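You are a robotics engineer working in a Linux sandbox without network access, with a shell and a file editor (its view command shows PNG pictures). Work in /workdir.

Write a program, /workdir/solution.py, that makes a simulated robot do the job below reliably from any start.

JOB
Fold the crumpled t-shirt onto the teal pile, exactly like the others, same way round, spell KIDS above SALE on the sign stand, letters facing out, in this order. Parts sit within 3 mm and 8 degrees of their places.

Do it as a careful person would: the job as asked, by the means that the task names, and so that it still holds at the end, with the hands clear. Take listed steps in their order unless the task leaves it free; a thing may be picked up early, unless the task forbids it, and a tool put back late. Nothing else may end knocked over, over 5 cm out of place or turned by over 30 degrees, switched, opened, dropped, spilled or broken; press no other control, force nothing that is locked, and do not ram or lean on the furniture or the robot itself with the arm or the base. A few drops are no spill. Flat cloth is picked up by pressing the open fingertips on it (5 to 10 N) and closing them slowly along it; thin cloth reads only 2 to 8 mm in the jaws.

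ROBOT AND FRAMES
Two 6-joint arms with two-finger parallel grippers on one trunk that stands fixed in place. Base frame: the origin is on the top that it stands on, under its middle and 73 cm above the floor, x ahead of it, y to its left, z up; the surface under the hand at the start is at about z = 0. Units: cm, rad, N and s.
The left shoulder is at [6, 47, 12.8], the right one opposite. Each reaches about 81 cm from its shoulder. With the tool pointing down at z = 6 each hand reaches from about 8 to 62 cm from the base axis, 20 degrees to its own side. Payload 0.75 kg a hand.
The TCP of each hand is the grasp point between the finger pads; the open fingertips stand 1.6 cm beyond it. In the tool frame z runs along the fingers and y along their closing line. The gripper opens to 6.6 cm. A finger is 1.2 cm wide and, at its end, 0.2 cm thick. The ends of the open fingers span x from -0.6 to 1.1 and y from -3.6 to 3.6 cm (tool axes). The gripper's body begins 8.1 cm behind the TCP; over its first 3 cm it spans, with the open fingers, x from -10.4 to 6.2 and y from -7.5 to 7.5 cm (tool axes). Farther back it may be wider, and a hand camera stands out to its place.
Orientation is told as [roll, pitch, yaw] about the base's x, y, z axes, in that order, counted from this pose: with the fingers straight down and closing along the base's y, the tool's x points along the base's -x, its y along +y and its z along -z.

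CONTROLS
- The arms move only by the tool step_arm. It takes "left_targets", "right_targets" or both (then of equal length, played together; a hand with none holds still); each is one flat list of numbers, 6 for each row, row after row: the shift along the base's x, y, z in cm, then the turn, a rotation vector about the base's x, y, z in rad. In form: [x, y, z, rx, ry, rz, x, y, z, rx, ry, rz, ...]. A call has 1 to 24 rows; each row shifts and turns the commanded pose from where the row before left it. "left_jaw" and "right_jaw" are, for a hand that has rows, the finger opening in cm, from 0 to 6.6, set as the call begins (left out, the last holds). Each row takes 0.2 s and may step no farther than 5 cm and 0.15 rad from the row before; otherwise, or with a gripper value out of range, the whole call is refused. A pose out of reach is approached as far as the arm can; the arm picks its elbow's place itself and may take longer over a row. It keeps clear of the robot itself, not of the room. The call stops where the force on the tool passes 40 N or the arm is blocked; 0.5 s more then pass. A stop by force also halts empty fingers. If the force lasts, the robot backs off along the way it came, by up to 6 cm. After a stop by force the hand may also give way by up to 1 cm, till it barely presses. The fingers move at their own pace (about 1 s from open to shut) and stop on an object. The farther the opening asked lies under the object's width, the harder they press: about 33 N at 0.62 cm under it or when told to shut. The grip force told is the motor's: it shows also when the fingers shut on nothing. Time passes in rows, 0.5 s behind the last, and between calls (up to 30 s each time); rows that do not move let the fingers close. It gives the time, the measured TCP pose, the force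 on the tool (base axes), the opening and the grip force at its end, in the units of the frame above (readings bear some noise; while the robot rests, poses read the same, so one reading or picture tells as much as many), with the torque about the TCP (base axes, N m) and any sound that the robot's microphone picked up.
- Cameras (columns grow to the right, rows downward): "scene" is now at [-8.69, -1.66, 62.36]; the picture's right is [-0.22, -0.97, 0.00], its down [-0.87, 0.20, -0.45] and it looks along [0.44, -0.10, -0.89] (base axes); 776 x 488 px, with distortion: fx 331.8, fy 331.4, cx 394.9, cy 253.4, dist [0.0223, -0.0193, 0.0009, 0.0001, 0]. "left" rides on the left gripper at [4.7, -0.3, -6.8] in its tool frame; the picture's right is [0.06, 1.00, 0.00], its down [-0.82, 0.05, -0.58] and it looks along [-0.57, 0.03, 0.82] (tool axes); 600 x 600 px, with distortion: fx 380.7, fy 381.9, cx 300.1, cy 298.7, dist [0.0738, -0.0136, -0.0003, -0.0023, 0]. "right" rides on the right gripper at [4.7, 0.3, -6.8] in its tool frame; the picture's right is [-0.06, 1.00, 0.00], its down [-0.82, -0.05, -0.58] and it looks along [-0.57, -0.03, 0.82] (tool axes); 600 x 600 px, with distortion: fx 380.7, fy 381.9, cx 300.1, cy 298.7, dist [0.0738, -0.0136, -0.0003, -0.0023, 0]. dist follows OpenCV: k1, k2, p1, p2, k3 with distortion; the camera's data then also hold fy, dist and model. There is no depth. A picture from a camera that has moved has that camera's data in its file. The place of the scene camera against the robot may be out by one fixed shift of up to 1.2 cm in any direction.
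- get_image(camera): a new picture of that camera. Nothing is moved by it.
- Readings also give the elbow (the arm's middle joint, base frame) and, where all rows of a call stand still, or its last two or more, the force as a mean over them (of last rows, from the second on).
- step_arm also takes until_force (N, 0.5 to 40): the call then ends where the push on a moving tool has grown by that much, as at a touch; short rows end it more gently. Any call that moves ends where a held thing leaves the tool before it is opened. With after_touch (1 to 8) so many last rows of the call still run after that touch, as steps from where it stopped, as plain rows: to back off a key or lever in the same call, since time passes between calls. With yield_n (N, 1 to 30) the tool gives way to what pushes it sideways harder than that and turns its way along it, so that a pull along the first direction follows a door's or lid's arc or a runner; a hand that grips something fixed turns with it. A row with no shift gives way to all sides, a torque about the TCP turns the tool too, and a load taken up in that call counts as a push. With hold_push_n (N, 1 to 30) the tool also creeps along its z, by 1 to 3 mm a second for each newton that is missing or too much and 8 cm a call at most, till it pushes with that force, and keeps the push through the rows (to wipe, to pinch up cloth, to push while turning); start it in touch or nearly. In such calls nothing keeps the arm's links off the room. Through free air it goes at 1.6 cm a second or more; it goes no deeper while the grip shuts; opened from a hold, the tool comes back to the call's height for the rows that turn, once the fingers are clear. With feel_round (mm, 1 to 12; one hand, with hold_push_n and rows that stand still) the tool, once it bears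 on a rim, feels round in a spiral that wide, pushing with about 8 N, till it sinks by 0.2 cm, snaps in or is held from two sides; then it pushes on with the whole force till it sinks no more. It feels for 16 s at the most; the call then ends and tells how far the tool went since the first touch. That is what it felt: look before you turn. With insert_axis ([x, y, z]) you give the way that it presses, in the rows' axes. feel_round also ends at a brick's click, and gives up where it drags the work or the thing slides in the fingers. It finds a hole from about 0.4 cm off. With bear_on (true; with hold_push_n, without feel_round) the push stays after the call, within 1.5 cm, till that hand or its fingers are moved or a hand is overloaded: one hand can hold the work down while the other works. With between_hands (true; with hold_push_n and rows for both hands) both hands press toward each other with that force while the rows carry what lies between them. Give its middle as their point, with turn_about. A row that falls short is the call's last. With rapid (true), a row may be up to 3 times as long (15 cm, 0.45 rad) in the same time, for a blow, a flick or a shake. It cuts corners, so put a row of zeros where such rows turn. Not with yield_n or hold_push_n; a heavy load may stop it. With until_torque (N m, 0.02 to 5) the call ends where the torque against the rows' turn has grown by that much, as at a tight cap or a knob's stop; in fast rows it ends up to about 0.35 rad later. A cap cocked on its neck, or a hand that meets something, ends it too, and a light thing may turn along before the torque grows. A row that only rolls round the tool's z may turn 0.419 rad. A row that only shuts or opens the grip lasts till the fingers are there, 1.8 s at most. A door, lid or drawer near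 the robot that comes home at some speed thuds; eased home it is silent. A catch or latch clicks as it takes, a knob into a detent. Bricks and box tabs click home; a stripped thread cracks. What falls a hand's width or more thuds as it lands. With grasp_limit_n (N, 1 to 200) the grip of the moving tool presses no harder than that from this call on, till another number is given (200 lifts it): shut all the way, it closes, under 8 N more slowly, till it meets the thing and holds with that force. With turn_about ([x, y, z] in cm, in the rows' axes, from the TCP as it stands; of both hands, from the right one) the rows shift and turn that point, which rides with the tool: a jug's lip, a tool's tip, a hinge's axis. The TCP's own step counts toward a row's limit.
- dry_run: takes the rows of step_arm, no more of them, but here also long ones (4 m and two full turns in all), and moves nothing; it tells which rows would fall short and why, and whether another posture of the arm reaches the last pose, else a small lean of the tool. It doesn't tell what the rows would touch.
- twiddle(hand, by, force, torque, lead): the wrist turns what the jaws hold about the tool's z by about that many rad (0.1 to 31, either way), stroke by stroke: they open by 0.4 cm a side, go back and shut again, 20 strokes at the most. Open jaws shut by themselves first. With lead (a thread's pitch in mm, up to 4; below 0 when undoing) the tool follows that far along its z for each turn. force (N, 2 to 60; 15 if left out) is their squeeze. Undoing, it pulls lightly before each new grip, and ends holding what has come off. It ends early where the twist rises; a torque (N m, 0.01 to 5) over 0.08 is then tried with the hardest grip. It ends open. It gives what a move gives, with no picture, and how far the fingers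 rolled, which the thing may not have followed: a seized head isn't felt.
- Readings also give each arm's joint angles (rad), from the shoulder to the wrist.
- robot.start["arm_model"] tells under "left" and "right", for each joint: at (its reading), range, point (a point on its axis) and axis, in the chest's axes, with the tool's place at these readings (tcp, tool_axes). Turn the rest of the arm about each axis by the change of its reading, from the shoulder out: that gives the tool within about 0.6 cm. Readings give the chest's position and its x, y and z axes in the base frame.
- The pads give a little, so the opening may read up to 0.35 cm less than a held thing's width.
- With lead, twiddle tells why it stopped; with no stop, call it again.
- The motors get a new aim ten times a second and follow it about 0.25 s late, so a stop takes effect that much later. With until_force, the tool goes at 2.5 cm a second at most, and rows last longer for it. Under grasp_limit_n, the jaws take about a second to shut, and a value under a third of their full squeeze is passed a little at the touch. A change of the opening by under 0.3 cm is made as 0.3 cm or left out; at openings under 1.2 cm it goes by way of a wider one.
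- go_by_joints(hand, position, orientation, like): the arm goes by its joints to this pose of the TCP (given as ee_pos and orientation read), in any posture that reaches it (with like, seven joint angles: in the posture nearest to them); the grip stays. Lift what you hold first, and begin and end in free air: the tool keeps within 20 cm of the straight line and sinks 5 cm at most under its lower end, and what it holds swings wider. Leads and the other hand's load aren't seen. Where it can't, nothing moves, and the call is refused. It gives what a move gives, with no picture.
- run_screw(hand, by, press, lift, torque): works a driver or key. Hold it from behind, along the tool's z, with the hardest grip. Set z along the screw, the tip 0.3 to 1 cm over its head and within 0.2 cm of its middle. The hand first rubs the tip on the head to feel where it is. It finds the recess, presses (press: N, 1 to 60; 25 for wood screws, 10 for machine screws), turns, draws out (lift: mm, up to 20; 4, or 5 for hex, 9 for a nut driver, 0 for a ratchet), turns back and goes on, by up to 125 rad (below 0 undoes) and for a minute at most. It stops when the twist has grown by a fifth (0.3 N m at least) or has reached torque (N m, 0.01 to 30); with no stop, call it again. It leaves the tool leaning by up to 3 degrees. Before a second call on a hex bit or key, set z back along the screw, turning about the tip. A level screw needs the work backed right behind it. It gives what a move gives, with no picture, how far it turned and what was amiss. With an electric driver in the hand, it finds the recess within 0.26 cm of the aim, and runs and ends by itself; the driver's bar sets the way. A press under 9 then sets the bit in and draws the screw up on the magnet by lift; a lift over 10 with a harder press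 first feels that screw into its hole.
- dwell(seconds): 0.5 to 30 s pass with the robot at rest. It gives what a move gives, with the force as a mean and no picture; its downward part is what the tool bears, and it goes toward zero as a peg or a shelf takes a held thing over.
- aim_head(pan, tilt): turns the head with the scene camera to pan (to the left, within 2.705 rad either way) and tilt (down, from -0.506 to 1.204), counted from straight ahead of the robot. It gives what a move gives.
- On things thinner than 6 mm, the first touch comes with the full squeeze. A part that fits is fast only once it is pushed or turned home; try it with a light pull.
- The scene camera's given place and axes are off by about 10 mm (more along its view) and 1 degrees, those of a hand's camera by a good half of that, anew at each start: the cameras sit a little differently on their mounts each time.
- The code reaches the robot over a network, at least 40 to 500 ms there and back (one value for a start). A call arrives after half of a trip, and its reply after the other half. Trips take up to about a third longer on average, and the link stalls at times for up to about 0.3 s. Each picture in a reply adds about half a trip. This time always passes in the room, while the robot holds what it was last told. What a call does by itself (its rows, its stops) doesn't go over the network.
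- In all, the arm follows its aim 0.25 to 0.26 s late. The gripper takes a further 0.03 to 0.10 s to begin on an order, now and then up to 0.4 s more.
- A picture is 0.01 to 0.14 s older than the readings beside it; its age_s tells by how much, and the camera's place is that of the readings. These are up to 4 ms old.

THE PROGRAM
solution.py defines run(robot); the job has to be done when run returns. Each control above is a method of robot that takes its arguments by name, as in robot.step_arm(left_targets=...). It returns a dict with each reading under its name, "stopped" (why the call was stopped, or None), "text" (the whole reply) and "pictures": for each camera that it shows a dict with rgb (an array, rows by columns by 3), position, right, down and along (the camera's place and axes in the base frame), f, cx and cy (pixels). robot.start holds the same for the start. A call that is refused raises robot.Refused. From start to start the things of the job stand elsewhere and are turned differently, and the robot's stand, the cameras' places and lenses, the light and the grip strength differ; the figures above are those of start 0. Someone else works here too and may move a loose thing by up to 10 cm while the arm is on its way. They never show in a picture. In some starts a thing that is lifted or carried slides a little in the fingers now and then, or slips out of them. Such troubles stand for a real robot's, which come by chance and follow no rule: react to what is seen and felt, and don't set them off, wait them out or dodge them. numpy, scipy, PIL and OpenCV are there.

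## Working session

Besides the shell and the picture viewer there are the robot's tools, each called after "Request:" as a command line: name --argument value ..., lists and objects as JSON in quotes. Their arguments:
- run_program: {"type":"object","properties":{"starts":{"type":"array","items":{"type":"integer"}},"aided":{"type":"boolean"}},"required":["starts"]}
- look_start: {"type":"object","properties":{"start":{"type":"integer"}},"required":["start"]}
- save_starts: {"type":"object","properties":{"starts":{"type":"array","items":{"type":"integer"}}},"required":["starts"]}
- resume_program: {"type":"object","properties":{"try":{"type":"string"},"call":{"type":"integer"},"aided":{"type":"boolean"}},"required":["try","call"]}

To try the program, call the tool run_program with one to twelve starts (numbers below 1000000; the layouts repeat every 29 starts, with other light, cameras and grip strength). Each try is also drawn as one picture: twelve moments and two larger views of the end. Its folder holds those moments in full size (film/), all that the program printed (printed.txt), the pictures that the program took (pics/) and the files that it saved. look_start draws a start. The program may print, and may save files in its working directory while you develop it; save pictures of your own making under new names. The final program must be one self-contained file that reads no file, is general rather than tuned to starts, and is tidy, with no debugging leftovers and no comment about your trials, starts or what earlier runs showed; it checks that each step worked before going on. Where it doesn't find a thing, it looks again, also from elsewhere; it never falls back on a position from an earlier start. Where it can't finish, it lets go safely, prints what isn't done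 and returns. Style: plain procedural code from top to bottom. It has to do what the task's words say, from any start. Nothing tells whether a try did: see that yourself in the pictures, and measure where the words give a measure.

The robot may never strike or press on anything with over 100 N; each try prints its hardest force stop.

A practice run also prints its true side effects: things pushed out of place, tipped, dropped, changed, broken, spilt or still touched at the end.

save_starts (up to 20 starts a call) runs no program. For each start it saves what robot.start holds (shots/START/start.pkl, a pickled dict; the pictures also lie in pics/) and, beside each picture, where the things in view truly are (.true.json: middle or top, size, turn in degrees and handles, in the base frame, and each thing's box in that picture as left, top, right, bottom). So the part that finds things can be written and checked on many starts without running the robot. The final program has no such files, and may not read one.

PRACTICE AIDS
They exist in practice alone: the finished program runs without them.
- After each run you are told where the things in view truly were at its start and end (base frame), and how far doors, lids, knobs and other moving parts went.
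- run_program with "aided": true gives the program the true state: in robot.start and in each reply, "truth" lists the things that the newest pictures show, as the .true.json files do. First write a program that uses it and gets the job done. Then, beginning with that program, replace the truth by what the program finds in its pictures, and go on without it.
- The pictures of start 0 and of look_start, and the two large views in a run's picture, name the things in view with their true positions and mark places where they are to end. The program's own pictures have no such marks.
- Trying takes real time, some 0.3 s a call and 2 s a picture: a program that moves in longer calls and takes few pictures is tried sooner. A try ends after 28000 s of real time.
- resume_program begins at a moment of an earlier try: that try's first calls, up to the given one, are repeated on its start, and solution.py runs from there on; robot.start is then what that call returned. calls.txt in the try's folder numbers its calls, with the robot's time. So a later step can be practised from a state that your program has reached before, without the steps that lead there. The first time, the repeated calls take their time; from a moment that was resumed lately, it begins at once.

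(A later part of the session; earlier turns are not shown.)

Request:
run_program --starts '[100,101,102,103,104,105,106,107,108,109,110,111]' --aided true

```text
start 100: the program ran to its end; ended at 604 s after 340 calls; force stops 0; side effects: sale tee is still touched; picture: runs/067_start100/film.png
truly, at the start (base frame, cm): teal t-shirt middle [30.2, -3.1, 3.0], its own corners (two of the hem, then the upper outer ends) [[31.0, -10.2, 0.2], [30.4, -4.7, 0.1], [40.4, 0.5, 0.1], [22.7, -9.1, 0.1]], the middle of its top edge [32.9, 5.6, 0.4], 20% lying open; sign stand middle [34.5, 23.2, 2.7], turned -134.0 degrees; letter block middle [39.9, -35.4, 2.0], turned -87.0 degrees; letter block middle [33.1, -40.6, 2.0], turned -87.0 degrees; letter block middle [39.9, -45.8, 2.0], turned -99.0 degrees; letter block middle [33.1, -30.2, 2.0], turned -83.0 degrees; letter block middle [25.3, -38.2, 1.5], turned -114.0 degrees; letter block middle [39.9, -40.6, 2.0], turned -83.0 degrees; letter block middle [33.1, -35.4, 2.0], turned -99.0 degrees; letter block middle [39.9, -30.2, 2.0], turned -99.0 degrees; letter tray middle [36.5, -38.0, 0.6], turned -90.0 degrees; orange shorts middle [56.7, -42.9, 3.6], its own corners (two of the hem, then the upper outer ends) [[61.5, -46.9, 0.5], [59.5, -35.9, 0.5], [61.8, -34.2, 3.0], [65.8, -47.2, 0.9]], the middle of its top edge [57.5, -34.4, 4.9], 19% lying open; sorting tub middle [56.5, -42.0, 3.0], turned -90.0 degrees
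truly, at the end (base frame, cm): teal t-shirt middle [25.8, -7.3, 1.2], its own corners (two of the hem, then the upper outer ends) [[44.2, -7.3, 0.2], [24.3, -20.0, 2.0], [23.7, -21.9, 0.1], [22.6, 17.7, 1.1]], the middle of its top edge [32.4, -2.2, 0.2], 46% lying open; sign stand middle [8.7, 27.3, 2.7], turned -89.0 degrees; letter block middle [39.9, -35.4, 2.0], turned -87.0 degrees; letter block middle [33.1, -40.6, 2.0], turned -87.0 degrees; letter block middle [39.9, -45.8, 2.0], turned -99.0 degrees; letter block middle [33.1, -30.2, 2.0], turned -83.0 degrees; letter block middle [25.3, -38.2, 1.5], turned -114.0 degrees; letter block middle [39.9, -40.6, 2.0], turned -83.0 degrees; letter block middle [33.1, -35.4, 2.0], turned -99.0 degrees; letter block middle [39.9, -30.2, 2.0], turned -99.0 degrees; letter tray middle [36.5, -38.0, 0.6], turned -90.0 degrees; sorting tub middle [56.5, -42.0, 3.0], turned -90.0 degrees; orange shorts middle [56.7, -42.9, 3.6], its own corners (two of the hem, then the upper outer ends) [[61.5, -46.9, 0.5], [59.5, -35.9, 0.5], [61.8, -34.2, 3.0], [65.8, -47.2, 0.9]], the middle of its top edge [57.5, -34.4, 4.9], 19% lying open

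start 101: the program ran to its end; ended at 419 s after 264 calls; force stops 0; side effects: none; picture: runs/067_start101/film.png
truly, at the start (base frame, cm): teal t-shirt middle [30.2, 1.9, 3.0], its own corners (two of the hem, then the upper outer ends) [[31.0, -5.2, 0.2], [30.4, 0.3, 0.1], [40.4, 5.5, 0.1], [22.7, -4.1, 0.1]], the middle of its top edge [32.9, 10.6, 0.4], 20% lying open; sign stand middle [33.4, 31.4, 2.7], turned -91.0 degrees; letter block middle [39.9, -30.4, 2.0], turned -87.0 degrees; letter block middle [35.4, -36.5, 2.0], turned -107.0 degrees; letter block middle [39.9, -40.8, 2.0], turned -99.0 degrees; letter block middle [33.1, -25.2, 2.0], turned -83.0 degrees; letter block middle [33.1, -40.8, 2.0], turned -83.0 degrees; letter block middle [39.9, -35.6, 2.0], turned -83.0 degrees; letter block middle [36.0, -31.4, 2.0], turned -85.0 degrees; letter block middle [39.9, -25.2, 2.0], turned -99.0 degrees; letter tray middle [36.5, -33.0, 0.6], turned -90.0 degrees; orange shorts middle [56.7, -37.9, 3.6], its own corners (two of the hem, then the upper outer ends) [[61.5, -41.9, 0.5], [59.5, -30.9, 0.5], [61.8, -29.2, 3.0], [65.8, -42.2, 0.9]], the middle of its top edge [57.5, -29.4, 4.9], 19% lying open; sorting tub middle [56.5, -37.0, 3.0], turned -90.0 degrees
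truly, at the end (base frame, cm): teal t-shirt middle [32.2, 51.9, 5.6], its own corners (two of the hem, then the upper outer ends) [[37.6, 54.4, 5.3], [36.5, 50.3, 5.2], [34.7, 49.8, 4.9], [32.9, 59.3, 6.1]], the middle of its top edge [43.8, 52.1, 3.0], 30% lying open; sign stand middle [8.7, 27.1, 2.7], turned -91.0 degrees; letter block middle [39.9, -30.4, 2.0], turned -87.0 degrees; letter block middle [35.4, -36.5, 2.0], turned -107.0 degrees; letter block middle [39.9, -40.8, 2.0], turned -99.0 degrees; letter block middle [33.1, -25.2, 2.0], turned -83.0 degrees; letter block middle [33.1, -40.8, 2.0], turned -83.0 degrees; letter block middle [39.9, -35.6, 2.0], turned -83.0 degrees; letter block middle [36.0, -31.4, 2.0], turned -85.0 degrees; letter block middle [39.9, -25.2, 2.0], turned -99.0 degrees; folded teal t-shirt middle [31.9, 52.5, 3.1], turned -96.0 degrees; folded teal t-shirt middle [31.7, 50.7, 1.0], turned -91.0 degrees; letter tray middle [36.5, -33.0, 0.6], turned -90.0 degrees; orange shorts middle [56.7, -37.9, 3.6], its own corners (two of the hem, then the upper outer ends) [[61.5, -41.9, 0.5], [59.5, -30.9, 0.5], [61.8, -29.2, 3.0], [65.8, -42.2, 0.9]], the middle of its top edge [57.5, -29.4, 4.9], 19% lying open

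start 102: the program ran to its end; ended at 602 s after 374 calls; force stops 0; side effects: sale tee is still touched; picture: runs/067_start102/film.png
truly, at the start (base frame, cm): teal t-shirt middle [32.8, -4.9, 3.0], its own corners (two of the hem, then the upper outer ends) [[32.0, 2.2, 0.2], [32.6, -3.3, 0.1], [22.6, -8.5, 0.1], [40.3, 1.1, 0.1]], the middle of its top edge [30.1, -13.6, 0.4], 20% lying open; sign stand middle [34.7, 24.8, 2.7], turned -9.0 degrees; letter block middle [41.2, -34.6, 2.0], turned -32.0 degrees; letter block middle [33.1, -40.6, 2.0], turned -87.0 degrees; letter block middle [39.9, -45.8, 2.0], turned -99.0 degrees; letter block middle [33.1, -30.2, 2.0], turned -83.0 degrees; letter block middle [25.4, -36.2, 1.5], turned -174.0 degrees; letter block middle [40.7, -39.2, 2.0], turned -110.0 degrees; letter block middle [33.1, -35.4, 2.0], turned -99.0 degrees; letter block middle [39.9, -30.2, 2.0], turned -99.0 degrees; letter tray middle [36.5, -38.0, 0.6], turned -90.0 degrees; orange shorts middle [56.7, -42.9, 3.6], its own corners (two of the hem, then the upper outer ends) [[61.5, -46.9, 0.5], [59.5, -35.9, 0.5], [61.8, -34.2, 3.0], [65.8, -47.2, 0.9]], the middle of its top edge [57.5, -34.4, 4.9], 19% lying open; sorting tub middle [56.5, -42.0, 3.0], turned -90.0 degrees
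truly, at the end (base frame, cm): teal t-shirt middle [35.4, -0.7, 0.8], its own corners (two of the hem, then the upper outer ends) [[55.7, 2.7, 1.7], [55.2, -4.3, 1.4], [25.6, -17.0, 0.1], [27.2, 14.0, 0.1]], the middle of its top edge [16.2, -0.1, 0.2], 72% lying open; sign stand middle [8.7, 26.8, 2.7], turned -87.0 degrees; letter block middle [41.2, -34.6, 2.0], turned -32.0 degrees; letter block middle [33.1, -40.6, 2.0], turned -87.0 degrees; letter block middle [39.9, -45.8, 2.0], turned -99.0 degrees; letter block middle [33.1, -30.2, 2.0], turned -83.0 degrees; letter block middle [25.4, -36.2, 1.5], turned -174.0 degrees; letter block middle [40.7, -39.2, 2.0], turned -110.0 degrees; letter block middle [33.1, -35.4, 2.0], turned -99.0 degrees; letter block middle [39.9, -30.2, 2.0], turned -99.0 degrees; sorting tub middle [58.2, 32.0, 3.0], turned -96.0 degrees; sorting tub middle [56.5, -42.0, 3.0], turned -90.0 degrees; orange shorts middle [56.7, -42.9, 3.6], its own corners (two of the hem, then the upper outer ends) [[61.5, -46.9, 0.5], [59.5, -35.9, 0.5], [61.8, -34.2, 3.0], [65.8, -47.2, 0.9]], the middle of its top edge [57.5, -34.4, 4.9], 19% lying open; letter tray middle [36.5, -38.0, 0.6], turned -90.0 degrees

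start 103: the program ran to its end; ended at 601 s after 348 calls; force stops 1, the hardest at 40 N; side effects: sale tee pile was pushed out of place; picture: runs/067_start103/film.png
truly, at the start (base frame, cm): teal t-shirt middle [32.8, -9.9, 3.0], its own corners (two of the hem, then the upper outer ends) [[32.0, -2.8, 0.2], [32.6, -8.3, 0.1], [22.6, -13.5, 0.1], [40.3, -3.9, 0.1]], the middle of its top edge [30.1, -18.6, 0.4], 20% lying open; sign stand middle [32.7, 20.8, 2.7], turned -10.0 degrees; letter block middle [38.5, -38.8, 2.0], turned -87.0 degrees; letter block middle [31.7, -44.0, 2.0], turned -87.0 degrees; letter block middle [38.6, -49.2, 2.0], turned -99.0 degrees; letter block middle [31.7, -33.6, 2.0], turned -83.0 degrees; letter block middle [26.4, -44.6, 1.5], turned 115.0 degrees; letter block middle [35.8, -43.5, 2.0], turned 44.0 degrees; letter block middle [31.7, -38.8, 2.0], turned -99.0 degrees; letter block middle [38.5, -33.6, 2.0], turned -99.0 degrees; folded teal t-shirt middle [32.1, 41.2, 3.1], turned -89.0 degrees; folded teal t-shirt middle [32.4, 40.8, 1.0], turned -90.0 degrees; sorting tub middle [58.0, 33.0, 3.0], turned -93.0 degrees; letter tray middle [35.1, -41.4, 0.6], turned -90.0 degrees; orange shorts middle [56.7, -47.9, 3.6], its own corners (two of the hem, then the upper outer ends) [[61.5, -51.9, 0.5], [59.5, -40.9, 0.5], [61.8, -39.2, 3.0], [65.8, -52.2, 0.9]], the middle of its top edge [57.5, -39.4, 4.9], 19% lying open; sorting tub middle [56.5, -47.0, 3.0], turned -90.0 degrees
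truly, at the end (base frame, cm): teal t-shirt middle [49.7, -3.0, 1.6], its own corners (two of the hem, then the upper outer ends) [[56.0, 0.7, 1.7], [52.5, -3.4, 0.8], [55.1, -6.5, 1.5], [47.7, -1.7, 1.0]], the middle of its top edge [62.1, -0.9, 0.2], 28% lying open; sign stand middle [9.0, 27.2, 2.7], turned -91.0 degrees; letter block middle [38.5, -38.8, 2.0], turned -87.0 degrees; letter block middle [31.7, -44.0, 2.0], turned -87.0 degrees; letter block middle [38.6, -49.2, 2.0], turned -99.0 degrees; letter block middle [31.7, -33.6, 2.0], turned -83.0 degrees; letter block middle [26.4, -44.6, 1.5], turned 115.0 degrees; letter block middle [35.8, -43.5, 2.0], turned 44.0 degrees; letter block middle [31.7, -38.8, 2.0], turned -99.0 degrees; letter block middle [38.5, -33.6, 2.0], turned -99.0 degrees; folded teal t-shirt middle [27.1, -3.3, 3.1], turned -91.0 degrees; folded teal t-shirt middle [27.5, -3.2, 1.0], turned -91.0 degrees; letter tray middle [35.1, -41.4, 0.6], turned -90.0 degrees; sorting tub middle [58.0, 33.0, 3.0], turned -93.0 degrees; sorting tub middle [56.5, -47.0, 3.0], turned -90.0 degrees; orange shorts middle [56.7, -47.9, 3.6], its own corners (two of the hem, then the upper outer ends) [[61.5, -51.9, 0.5], [59.5, -40.9, 0.5], [61.8, -39.2, 3.0], [65.8, -52.2, 0.9]], the middle of its top edge [57.5, -39.4, 4.9], 19% lying open

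start 104: the program ran to its end; ended at 601 s after 405 calls; force stops 2, the hardest at 40 N; side effects: sale tee is still touched; picture: runs/067_start104/film.png
truly, at the start (base frame, cm): teal t-shirt middle [30.2, 1.9, 3.0], its own corners (two of the hem, then the upper outer ends) [[31.0, -5.2, 0.2], [30.4, 0.3, 0.1], [40.4, 5.5, 0.1], [22.7, -4.1, 0.1]], the middle of its top edge [32.9, 10.6, 0.4], 20% lying open; sign stand middle [37.5, 31.5, 2.7], turned -90.0 degrees; letter block middle [39.9, -30.4, 2.0], turned -87.0 degrees; letter block middle [35.7, -34.1, 2.0], turned 2.0 degrees; letter block middle [39.9, -40.8, 2.0], turned -99.0 degrees; letter block middle [33.1, -25.2, 2.0], turned -83.0 degrees; letter block middle [33.1, -40.8, 2.0], turned -83.0 degrees; letter block middle [39.9, -35.6, 2.0], turned -83.0 degrees; letter block middle [33.1, -30.4, 2.0], turned -99.0 degrees; letter block middle [39.9, -25.2, 2.0], turned -99.0 degrees; letter tray middle [36.5, -33.0, 0.6], turned -90.0 degrees; orange shorts middle [56.7, -37.9, 3.6], its own corners (two of the hem, then the upper outer ends) [[61.5, -41.9, 0.5], [59.5, -30.9, 0.5], [61.8, -29.2, 3.0], [65.8, -42.2, 0.9]], the middle of its top edge [57.5, -29.4, 4.9], 19% lying open; sorting tub middle [56.5, -37.0, 3.0], turned -90.0 degrees
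truly, at the end (base frame, cm): teal t-shirt middle [22.5, -16.0, 2.6], its own corners (two of the hem, then the upper outer ends) [[25.9, -5.8, 0.4], [25.4, -14.2, 0.5], [13.4, -25.4, 0.4], [33.4, -6.7, 0.3]], the middle of its top edge [26.9, -19.4, 1.6], 28% lying open; sign stand middle [9.0, 26.9, 2.7], turned -92.0 degrees; letter block middle [39.9, -30.4, 2.0], turned -87.0 degrees; letter block middle [35.7, -34.1, 2.0], turned 2.0 degrees; letter block middle [39.9, -40.8, 2.0], turned -99.0 degrees; letter block middle [33.1, -25.2, 2.0], turned -83.0 degrees; letter block middle [33.1, -40.8, 2.0], turned -83.0 degrees; letter block middle [39.9, -35.6, 2.0], turned -83.0 degrees; letter block middle [33.1, -30.4, 2.0], turned -99.0 degrees; letter block middle [39.9, -25.2, 2.0], turned -99.0 degrees; letter tray middle [36.5, -33.0, 0.6], turned -90.0 degrees; sorting tub middle [56.5, -37.0, 3.0], turned -90.0 degrees; orange shorts middle [56.7, -37.9, 3.6], its own corners (two of the hem, then the upper outer ends) [[61.5, -41.9, 0.5], [59.5, -30.9, 0.5], [61.8, -29.2, 3.0], [65.8, -42.2, 0.9]], the middle of its top edge [57.5, -29.4, 4.9], 19% lying open

start 105: the program ran to its end; ended at 601 s after 310 calls; force stops 0; side effects: sale tee pile was pushed out of place; sale tee is still touched; picture: runs/067_start105/film.png
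truly, at the start (base frame, cm): teal t-shirt middle [30.2, -8.1, 3.0], its own corners (two of the hem, then the upper outer ends) [[31.0, -15.2, 0.2], [30.4, -9.7, 0.1], [40.4, -4.5, 0.1], [22.7, -14.1, 0.1]], the middle of its top edge [32.9, 0.6, 0.4], 20% lying open; sign stand middle [34.7, 16.5, 2.7], turned 3.0 degrees; letter block middle [39.9, -40.4, 2.0], turned -87.0 degrees; letter block middle [33.1, -45.6, 2.0], turned -87.0 degrees; letter block middle [39.9, -50.8, 2.0], turned -99.0 degrees; letter block middle [33.1, -35.2, 2.0], turned -83.0 degrees; letter block middle [26.8, -43.9, 1.5], turned 32.0 degrees; letter block middle [39.9, -45.6, 2.0], turned -83.0 degrees; letter block middle [33.1, -40.4, 2.0], turned -99.0 degrees; letter block middle [39.9, -35.2, 2.0], turned -99.0 degrees; folded teal t-shirt middle [31.3, 40.5, 3.1], turned -81.0 degrees; letter tray middle [36.5, -43.0, 0.6], turned -90.0 degrees; folded teal t-shirt middle [31.7, 40.6, 1.0], turned -82.0 degrees; sorting tub middle [58.6, 36.0, 3.0], turned -90.0 degrees; orange shorts middle [56.7, -47.9, 3.6], its own corners (two of the hem, then the upper outer ends) [[61.5, -51.9, 0.5], [59.5, -40.9, 0.5], [61.8, -39.2, 3.0], [65.8, -52.2, 0.9]], the middle of its top edge [57.5, -39.4, 4.9], 19% lying open; sorting tub middle [56.5, -47.0, 3.0], turned -90.0 degrees
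truly, at the end (base frame, cm): teal t-shirt middle [46.4, -4.3, 5.6], its own corners (two of the hem, then the upper outer ends) [[49.1, -3.1, 0.9], [47.2, -6.3, 2.2], [45.5, -14.8, 4.9], [45.4, 1.1, 4.7]], the middle of its top edge [56.6, -2.8, 1.1], 25% lying open; sign stand middle [9.5, 27.0, 2.7], turned -89.0 degrees; letter block middle [39.9, -40.4, 2.0], turned -87.0 degrees; letter block middle [33.1, -45.6, 2.0], turned -87.0 degrees; letter block middle [39.9, -50.8, 2.0], turned -99.0 degrees; letter block middle [33.1, -35.2, 2.0], turned -83.0 degrees; letter block middle [26.8, -43.9, 1.5], turned 32.0 degrees; letter block middle [39.9, -45.6, 2.0], turned -83.0 degrees; letter block middle [33.1, -40.4, 2.0], turned -99.0 degrees; letter block middle [39.9, -35.2, 2.0], turned -99.0 degrees; folded teal t-shirt middle [24.3, -4.5, 3.1], turned -92.0 degrees; folded teal t-shirt middle [24.9, -4.4, 1.0], turned -93.0 degrees; letter tray middle [36.5, -43.0, 0.6], turned -90.0 degrees; sorting tub middle [58.6, 36.0, 3.0], turned -90.0 degrees; sorting tub middle [56.5, -47.0, 3.0], turned -90.0 degrees; orange shorts middle [56.7, -47.9, 3.6], its own corners (two of the hem, then the upper outer ends) [[61.5, -51.9, 0.5], [59.5, -40.9, 0.5], [61.8, -39.2, 3.0], [65.8, -52.2, 0.9]], the middle of its top edge [57.5, -39.4, 4.9], 19% lying open

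start 106: the program ran to its end; ended at 604 s after 377 calls; force stops 0; side effects: sale tee pile was pushed out of place; picture: runs/067_start106/film.png
truly, at the start (base frame, cm): teal t-shirt middle [30.2, 1.9, 3.0], its own corners (two of the hem, then the upper outer ends) [[31.0, -5.2, 0.2], [30.4, 0.3, 0.1], [40.4, 5.5, 0.1], [22.7, -4.1, 0.1]], the middle of its top edge [32.9, 10.6, 0.4], 20% lying open; sign stand middle [36.5, 28.6, 2.7], turned 110.0 degrees; letter block middle [39.0, -32.1, 2.0], turned -91.0 degrees; letter block middle [31.8, -36.8, 2.0], turned -91.0 degrees; letter block middle [38.2, -42.5, 2.0], turned -103.0 degrees; letter block middle [32.6, -26.4, 2.0], turned -87.0 degrees; letter block middle [24.8, -36.0, 1.5], turned -82.0 degrees; letter block middle [38.6, -37.3, 2.0], turned -87.0 degrees; letter block middle [35.0, -31.4, 2.0], turned 39.0 degrees; letter block middle [39.4, -26.9, 2.0], turned -103.0 degrees; letter tray middle [35.4, -34.4, 0.6], turned -94.0 degrees; orange shorts middle [56.7, -37.9, 3.6], its own corners (two of the hem, then the upper outer ends) [[61.5, -41.9, 0.5], [59.5, -30.9, 0.5], [61.8, -29.2, 3.0], [65.8, -42.2, 0.9]], the middle of its top edge [57.5, -29.4, 4.9], 19% lying open; sorting tub middle [56.5, -37.0, 3.0], turned -90.0 degrees
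truly, at the end (base frame, cm): teal t-shirt middle [24.3, 1.8, 5.7], its own corners (two of the hem, then the upper outer ends) [[29.7, 2.8, 5.1], [29.0, 0.1, 5.5], [24.2, -5.7, 5.7], [26.2, 5.1, 4.9]], the middle of its top edge [36.0, 1.0, 3.2], 28% lying open; sign stand middle [9.3, 26.9, 2.7], turned -95.0 degrees; letter block middle [39.0, -32.1, 2.0], turned -91.0 degrees; letter block middle [31.8, -36.8, 2.0], turned -91.0 degrees; letter block middle [38.2, -42.5, 2.0], turned -103.0 degrees; letter block middle [32.6, -26.4, 2.0], turned -87.0 degrees; letter block middle [24.8, -36.0, 1.5], turned -82.0 degrees; letter block middle [38.6, -37.3, 2.0], turned -87.0 degrees; letter block middle [35.0, -31.4, 2.0], turned 39.0 degrees; letter block middle [39.4, -26.9, 2.0], turned -103.0 degrees; letter tray middle [35.4, -34.4, 0.6], turned -94.0 degrees; orange shorts middle [56.7, -37.9, 3.6], its own corners (two of the hem, then the upper outer ends) [[61.5, -41.9, 0.5], [59.5, -30.9, 0.5], [61.8, -29.2, 3.0], [65.8, -42.2, 0.9]], the middle of its top edge [57.5, -29.4, 4.9], 19% lying open; sorting tub middle [57.0, 45.1, 3.0], turned -89.0 degrees; sorting tub middle [56.5, -37.0, 3.0], turned -90.0 degrees

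start 107: the program ran to its end; ended at 323 s after 228 calls; force stops 1, the hardest at 40 N; side effects: none; picture: runs/067_start107/film.png
truly, at the start (base frame, cm): teal t-shirt middle [27.8, -4.9, 3.0], its own corners (two of the hem, then the upper outer ends) [[27.0, 2.2, 0.2], [27.6, -3.3, 0.1], [17.6, -8.5, 0.1], [35.3, 1.1, 0.1]], the middle of its top edge [25.1, -13.6, 0.4], 20% lying open; sign stand middle [32.5, 26.5, 2.7], turned -90.0 degrees; letter block middle [34.9, -35.4, 2.0], turned -87.0 degrees; letter block middle [28.1, -40.6, 2.0], turned -87.0 degrees; letter block middle [34.9, -45.8, 2.0], turned -99.0 degrees; letter block middle [28.1, -30.2, 2.0], turned -83.0 degrees; letter block middle [20.2, -36.5, 1.5], turned 123.0 degrees; letter block middle [34.9, -40.6, 2.0], turned -83.0 degrees; letter block middle [28.1, -35.4, 2.0], turned -99.0 degrees; letter block middle [34.9, -30.2, 2.0], turned -99.0 degrees; letter tray middle [31.5, -38.0, 0.6], turned -90.0 degrees; orange shorts middle [51.7, -42.9, 3.6], its own corners (two of the hem, then the upper outer ends) [[56.5, -46.9, 0.5], [54.5, -35.9, 0.5], [56.8, -34.2, 3.0], [60.8, -47.2, 0.9]], the middle of its top edge [52.5, -34.4, 4.9], 19% lying open; sorting tub middle [51.5, -42.0, 3.0], turned -90.0 degrees; sorting tub middle [55.4, 37.7, 3.0], turned -89.0 degrees
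truly, at the end (base frame, cm): teal t-shirt middle [29.7, 47.8, 5.6], its own corners (two of the hem, then the upper outer ends) [[33.9, 47.0, 4.9], [34.2, 47.4, 5.8], [32.7, 42.0, 5.6], [32.4, 54.2, 5.7]], the middle of its top edge [41.0, 47.2, 3.9], 27% lying open; sign stand middle [9.1, 27.1, 2.7], turned -94.0 degrees; letter block middle [34.9, -35.4, 2.0], turned -87.0 degrees; letter block middle [28.1, -40.6, 2.0], turned -87.0 degrees; letter block middle [34.9, -45.8, 2.0], turned -99.0 degrees; letter block middle [28.1, -30.2, 2.0], turned -83.0 degrees; letter block middle [20.2, -36.5, 1.5], turned 123.0 degrees; letter block middle [34.9, -40.6, 2.0], turned -83.0 degrees; letter block middle [28.1, -35.4, 2.0], turned -99.0 degrees; letter block middle [34.9, -30.2, 2.0], turned -99.0 degrees; folded teal t-shirt middle [29.4, 48.1, 3.1], turned -97.0 degrees; folded teal t-shirt middle [28.9, 46.1, 1.0], turned -92.0 degrees; letter tray middle [31.5, -38.0, 0.6], turned -90.0 degrees; orange shorts middle [51.7, -42.9, 3.6], its own corners (two of the hem, then the upper outer ends) [[56.5, -46.9, 0.5], [54.5, -35.9, 0.5], [56.8, -34.2, 3.0], [60.8, -47.2, 0.9]], the middle of its top edge [52.5, -34.4, 4.9], 19% lying open; sorting tub middle [51.5, -42.0, 3.0], turned -90.0 degrees; sorting tub middle [55.4, 37.7, 3.0], turned -89.0 degrees

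start 108: the program ran to its end; ended at 602 s after 368 calls; force stops 0; side effects: sale tee is still touched; picture: runs/067_start108/film.png
truly, at the start (base frame, cm): teal t-shirt middle [30.2, 1.9, 3.0], its own corners (two of the hem, then the upper outer ends) [[31.0, -5.2, 0.2], [30.4, 0.3, 0.1], [40.4, 5.5, 0.1], [22.7, -4.1, 0.1]], the middle of its top edge [32.9, 10.6, 0.4], 20% lying open; sign stand middle [37.5, 31.5, 2.7], turned -90.0 degrees; letter block middle [39.9, -30.4, 2.0], turned -87.0 degrees; letter block middle [33.1, -35.6, 2.0], turned -87.0 degrees; letter block middle [39.9, -40.8, 2.0], turned -99.0 degrees; letter block middle [33.1, -25.2, 2.0], turned -83.0 degrees; letter block middle [25.2, -32.1, 1.5], turned 20.0 degrees; letter block middle [39.9, -35.6, 2.0], turned -83.0 degrees; letter block middle [33.1, -30.4, 2.0], turned -99.0 degrees; letter block middle [39.9, -25.2, 2.0], turned -99.0 degrees; letter tray middle [36.5, -33.0, 0.6], turned -90.0 degrees; orange shorts middle [56.7, -37.9, 3.6], its own corners (two of the hem, then the upper outer ends) [[61.5, -41.9, 0.5], [59.5, -30.9, 0.5], [61.8, -29.2, 3.0], [65.8, -42.2, 0.9]], the middle of its top edge [57.5, -29.4, 4.9], 19% lying open; sorting tub middle [56.5, -37.0, 3.0], turned -90.0 degrees; sorting tub middle [58.6, 38.1, 3.0], turned -93.0 degrees
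truly, at the end (base frame, cm): teal t-shirt middle [35.4, -0.7, 0.8], its own corners (two of the hem, then the upper outer ends) [[54.3, 4.4, 2.3], [55.3, -3.3, 1.3], [26.4, -13.4, 0.1], [27.6, 2.0, 1.7]], the middle of its top edge [15.8, 0.9, 0.2], 62% lying open; sign stand middle [9.6, 27.4, 2.7], turned -93.0 degrees; letter block middle [39.9, -30.4, 2.0], turned -87.0 degrees; letter block middle [33.1, -35.6, 2.0], turned -87.0 degrees; letter block middle [39.9, -40.8, 2.0], turned -99.0 degrees; letter block middle [33.1, -25.2, 2.0], turned -83.0 degrees; letter block middle [25.2, -32.1, 1.5], turned 20.0 degrees; letter block middle [39.9, -35.6, 2.0], turned -83.0 degrees; letter block middle [33.1, -30.4, 2.0], turned -99.0 degrees; letter block middle [39.9, -25.2, 2.0], turned -99.0 degrees; letter tray middle [36.5, -33.0, 0.6], turned -90.0 degrees; folded teal t-shirt middle [32.3, 51.3, 3.1], turned -89.0 degrees; folded teal t-shirt middle [32.5, 50.9, 1.0], turned -90.0 degrees; sorting tub middle [56.5, -37.0, 3.0], turned -90.0 degrees; orange shorts middle [56.7, -37.9, 3.6], its own corners (two of the hem, then the upper outer ends) [[61.5, -41.9, 0.5], [59.5, -30.9, 0.5], [61.8, -29.2, 3.0], [65.8, -42.2, 0.9]], the middle of its top edge [57.5, -29.4, 4.9], 19% lying open

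start 109: the program ran to its end; ended at 603 s after 322 calls; force stops 0; side effects: sale tee is still touched; picture: runs/067_start109/film.png
truly, at the start (base frame, cm): teal t-shirt middle [30.2, 1.9, 3.0], its own corners (two of the hem, then the upper outer ends) [[31.0, -5.2, 0.2], [30.4, 0.3, 0.1], [40.4, 5.5, 0.1], [22.7, -4.1, 0.1]], the middle of its top edge [32.9, 10.6, 0.4], 20% lying open; sign stand middle [34.1, 31.1, 2.7], turned -95.0 degrees; letter block middle [39.9, -30.7, 2.0], turned -89.0 degrees; letter block middle [32.9, -35.7, 2.0], turned -89.0 degrees; letter block middle [39.5, -41.1, 2.0], turned -101.0 degrees; letter block middle [33.3, -25.3, 2.0], turned -85.0 degrees; letter block middle [26.1, -33.6, 1.5], turned 100.0 degrees; letter block middle [39.7, -35.9, 2.0], turned -85.0 degrees; letter block middle [33.1, -30.5, 2.0], turned -101.0 degrees; letter block middle [40.1, -25.6, 2.0], turned -101.0 degrees; letter tray middle [36.4, -33.2, 0.6], turned -92.0 degrees; orange shorts middle [56.7, -37.9, 3.6], its own corners (two of the hem, then the upper outer ends) [[61.5, -41.9, 0.5], [59.5, -30.9, 0.5], [61.8, -29.2, 3.0], [65.8, -42.2, 0.9]], the middle of its top edge [57.5, -29.4, 4.9], 19% lying open; sorting tub middle [56.5, -37.0, 3.0], turned -90.0 degrees
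truly, at the end (base frame, cm): teal t-shirt middle [37.8, 2.9, 1.7], its own corners (two of the hem, then the upper outer ends) [[41.2, 3.5, 0.2], [40.0, -8.2, 0.2], [40.9, 9.5, 0.1], [25.0, 2.9, 1.1]], the middle of its top edge [33.5, 4.4, 0.2], 37% lying open; sign stand middle [7.8, 26.1, 2.7], turned -91.0 degrees; letter block middle [39.9, -30.7, 2.0], turned -89.0 degrees; letter block middle [32.9, -35.7, 2.0], turned -89.0 degrees; letter block middle [39.5, -41.1, 2.0], turned -101.0 degrees; letter block middle [33.3, -25.3, 2.0], turned -85.0 degrees; letter block middle [26.1, -33.6, 1.5], turned 100.0 degrees; letter block middle [39.7, -35.9, 2.0], turned -85.0 degrees; letter block middle [33.1, -30.5, 2.0], turned -101.0 degrees; letter block middle [40.1, -25.6, 2.0], turned -101.0 degrees; letter tray middle [36.4, -33.2, 0.6], turned -92.0 degrees; orange shorts middle [56.7, -37.9, 3.6], its own corners (two of the hem, then the upper outer ends) [[61.5, -41.9, 0.5], [59.5, -30.9, 0.5], [61.8, -29.2, 3.0], [65.8, -42.2, 0.9]], the middle of its top edge [57.5, -29.4, 4.9], 19% lying open; sorting tub middle [56.5, -37.0, 3.0], turned -90.0 degrees

start 110: the program ran to its end; ended at 475 s after 275 calls; force stops 1, the hardest at 40 N; side effects: sale tee pile was pushed out of place; picture: runs/067_start110/film.png
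truly, at the start (base frame, cm): teal t-shirt middle [30.2, 1.9, 3.0], its own corners (two of the hem, then the upper outer ends) [[31.0, -5.2, 0.2], [30.4, 0.3, 0.1], [40.4, 5.5, 0.1], [22.7, -4.1, 0.1]], the middle of its top edge [32.9, 10.6, 0.4], 20% lying open; sign stand middle [32.2, 29.9, 2.7], turned -16.0 degrees; letter block middle [39.9, -30.4, 2.0], turned -87.0 degrees; letter block middle [33.1, -35.6, 2.0], turned -87.0 degrees; letter block middle [39.9, -40.8, 2.0], turned -99.0 degrees; letter block middle [33.1, -25.2, 2.0], turned -83.0 degrees; letter block middle [26.2, -34.0, 1.5], turned -130.0 degrees; letter block middle [39.9, -35.6, 2.0], turned -83.0 degrees; letter block middle [33.1, -30.4, 2.0], turned -99.0 degrees; letter block middle [39.9, -25.2, 2.0], turned -99.0 degrees; letter tray middle [36.5, -33.0, 0.6], turned -90.0 degrees; orange shorts middle [56.7, -37.9, 3.6], its own corners (two of the hem, then the upper outer ends) [[61.5, -41.9, 0.5], [59.5, -30.9, 0.5], [61.8, -29.2, 3.0], [65.8, -42.2, 0.9]], the middle of its top edge [57.5, -29.4, 4.9], 19% lying open; sorting tub middle [56.5, -37.0, 3.0], turned -90.0 degrees
truly, at the end (base frame, cm): teal t-shirt middle [49.9, 1.5, 1.7], its own corners (two of the hem, then the upper outer ends) [[54.1, 1.3, 1.3], [55.4, -0.5, 2.2], [51.4, -3.9, 0.9], [47.9, 7.3, 1.2]], the middle of its top edge [62.3, 1.5, 0.2], 29% lying open; sign stand middle [9.2, 27.2, 2.7], turned -89.0 degrees; letter block middle [39.9, -30.4, 2.0], turned -87.0 degrees; letter block middle [33.1, -35.6, 2.0], turned -87.0 degrees; letter block middle [39.9, -40.8, 2.0], turned -99.0 degrees; letter block middle [33.1, -25.2, 2.0], turned -83.0 degrees; letter block middle [26.2,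 -34.0, 1.5], turned -130.0 degrees; letter block middle [39.9, -35.6, 2.0], turned -83.0 degrees; letter block middle [33.1, -30.4, 2.0], turned -99.0 degrees; letter block middle [39.9, -25.2, 2.0], turned -99.0 degrees; letter tray middle [36.5, -33.0, 0.6], turned -90.0 degrees; orange shorts middle [56.7, -37.9, 3.6], its own corners (two of the hem, then the upper outer ends) [[61.5, -41.9, 0.5], [59.5, -30.9, 0.5], [61.8, -29.2, 3.0], [65.8, -42.2, 0.9]], the middle of its top edge [57.5, -29.4, 4.9], 19% lying open

start 111: the program ran to its end; ended at 481 s after 307 calls; force stops 1, the hardest at 40 N; side effects: none; picture: runs/067_start111/film.png
truly, at the start (base frame, cm): teal t-shirt middle [32.8, -9.9, 3.0], its own corners (two of the hem, then the upper outer ends) [[32.0, -2.8, 0.2], [32.6, -8.3, 0.1], [22.6, -13.5, 0.1], [40.3, -3.9, 0.1]], the middle of its top edge [30.1, -18.6, 0.4], 20% lying open; sign stand middle [35.5, 20.9, 2.7], turned -5.0 degrees; letter block middle [39.1, -38.9, 2.0], turned -85.0 degrees; letter block middle [32.4, -44.3, 2.0], turned -85.0 degrees; letter block middle [39.4, -49.3, 2.0], turned -97.0 degrees; letter block middle [32.1, -33.9, 2.0], turned -81.0 degrees; letter block middle [32.6, -49.5, 2.0], turned -81.0 degrees; letter block middle [39.2, -44.1, 2.0], turned -81.0 degrees; letter block middle [34.4, -38.5, 2.0], turned 129.0 degrees; letter block middle [38.9, -33.7, 2.0], turned -97.0 degrees; folded teal t-shirt middle [32.5, 41.0, 3.1], turned -82.0 degrees; folded teal t-shirt middle [33.0, 41.1, 1.0], turned -84.0 degrees; sorting tub middle [62.4, 32.4, 3.0], turned -92.0 degrees; letter tray middle [35.7, -41.6, 0.6], turned -88.0 degrees; orange shorts middle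 [56.7, -47.9, 3.6], its own corners (two of the hem, then the upper outer ends) [[61.5, -51.9, 0.5], [59.5, -40.9, 0.5], [61.8, -39.2, 3.0], [65.8, -52.2, 0.9]], the middle of its top edge [57.5, -39.4, 4.9], 19% lying open
truly, at the end (base frame, cm): teal t-shirt middle [30.8, 40.7, 5.7], its own corners (two of the hem, then the upper outer ends) [[36.8, 45.2, 5.7], [35.5, 41.0, 5.4], [36.0, 33.5, 4.3], [27.5, 45.4, 6.3]], the middle of its top edge [41.4, 45.3, 3.2], 28% lying open; sign stand middle [8.5, 26.0, 2.7], turned -84.0 degrees; letter block middle [39.1, -38.9, 2.0], turned -85.0 degrees; letter block middle [32.4, -44.3, 2.0], turned -85.0 degrees; letter block middle [39.4, -49.3, 2.0], turned -97.0 degrees; letter block middle [32.1, -33.9, 2.0], turned -81.0 degrees; letter block middle [32.6, -49.5, 2.0], turned -81.0 degrees; letter block middle [39.2, -44.1, 2.0], turned -81.0 degrees; letter block middle [34.4, -38.5, 2.0], turned 129.0 degrees; letter block middle [38.9, -33.7, 2.0], turned -97.0 degrees; folded teal t-shirt middle [30.0, 40.4, 3.1], turned -76.0 degrees; folded teal t-shirt middle [30.6, 40.2, 1.0], turned -75.0 degrees; letter tray middle [35.7, -41.6, 0.6], turned -88.0 degrees; orange shorts middle [56.7, -47.9, 3.6], its own corners (two of the hem, then the upper outer ends) [[61.5, -51.9, 0.5], [59.5, -40.9, 0.5], [61.8, -39.2, 3.0], [65.8, -52.2, 0.9]], the middle of its top edge [57.5, -39.4, 4.9], 19% lying open; sorting tub middle [56.5, -47.0, 3.0], turned -90.0 degrees
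```

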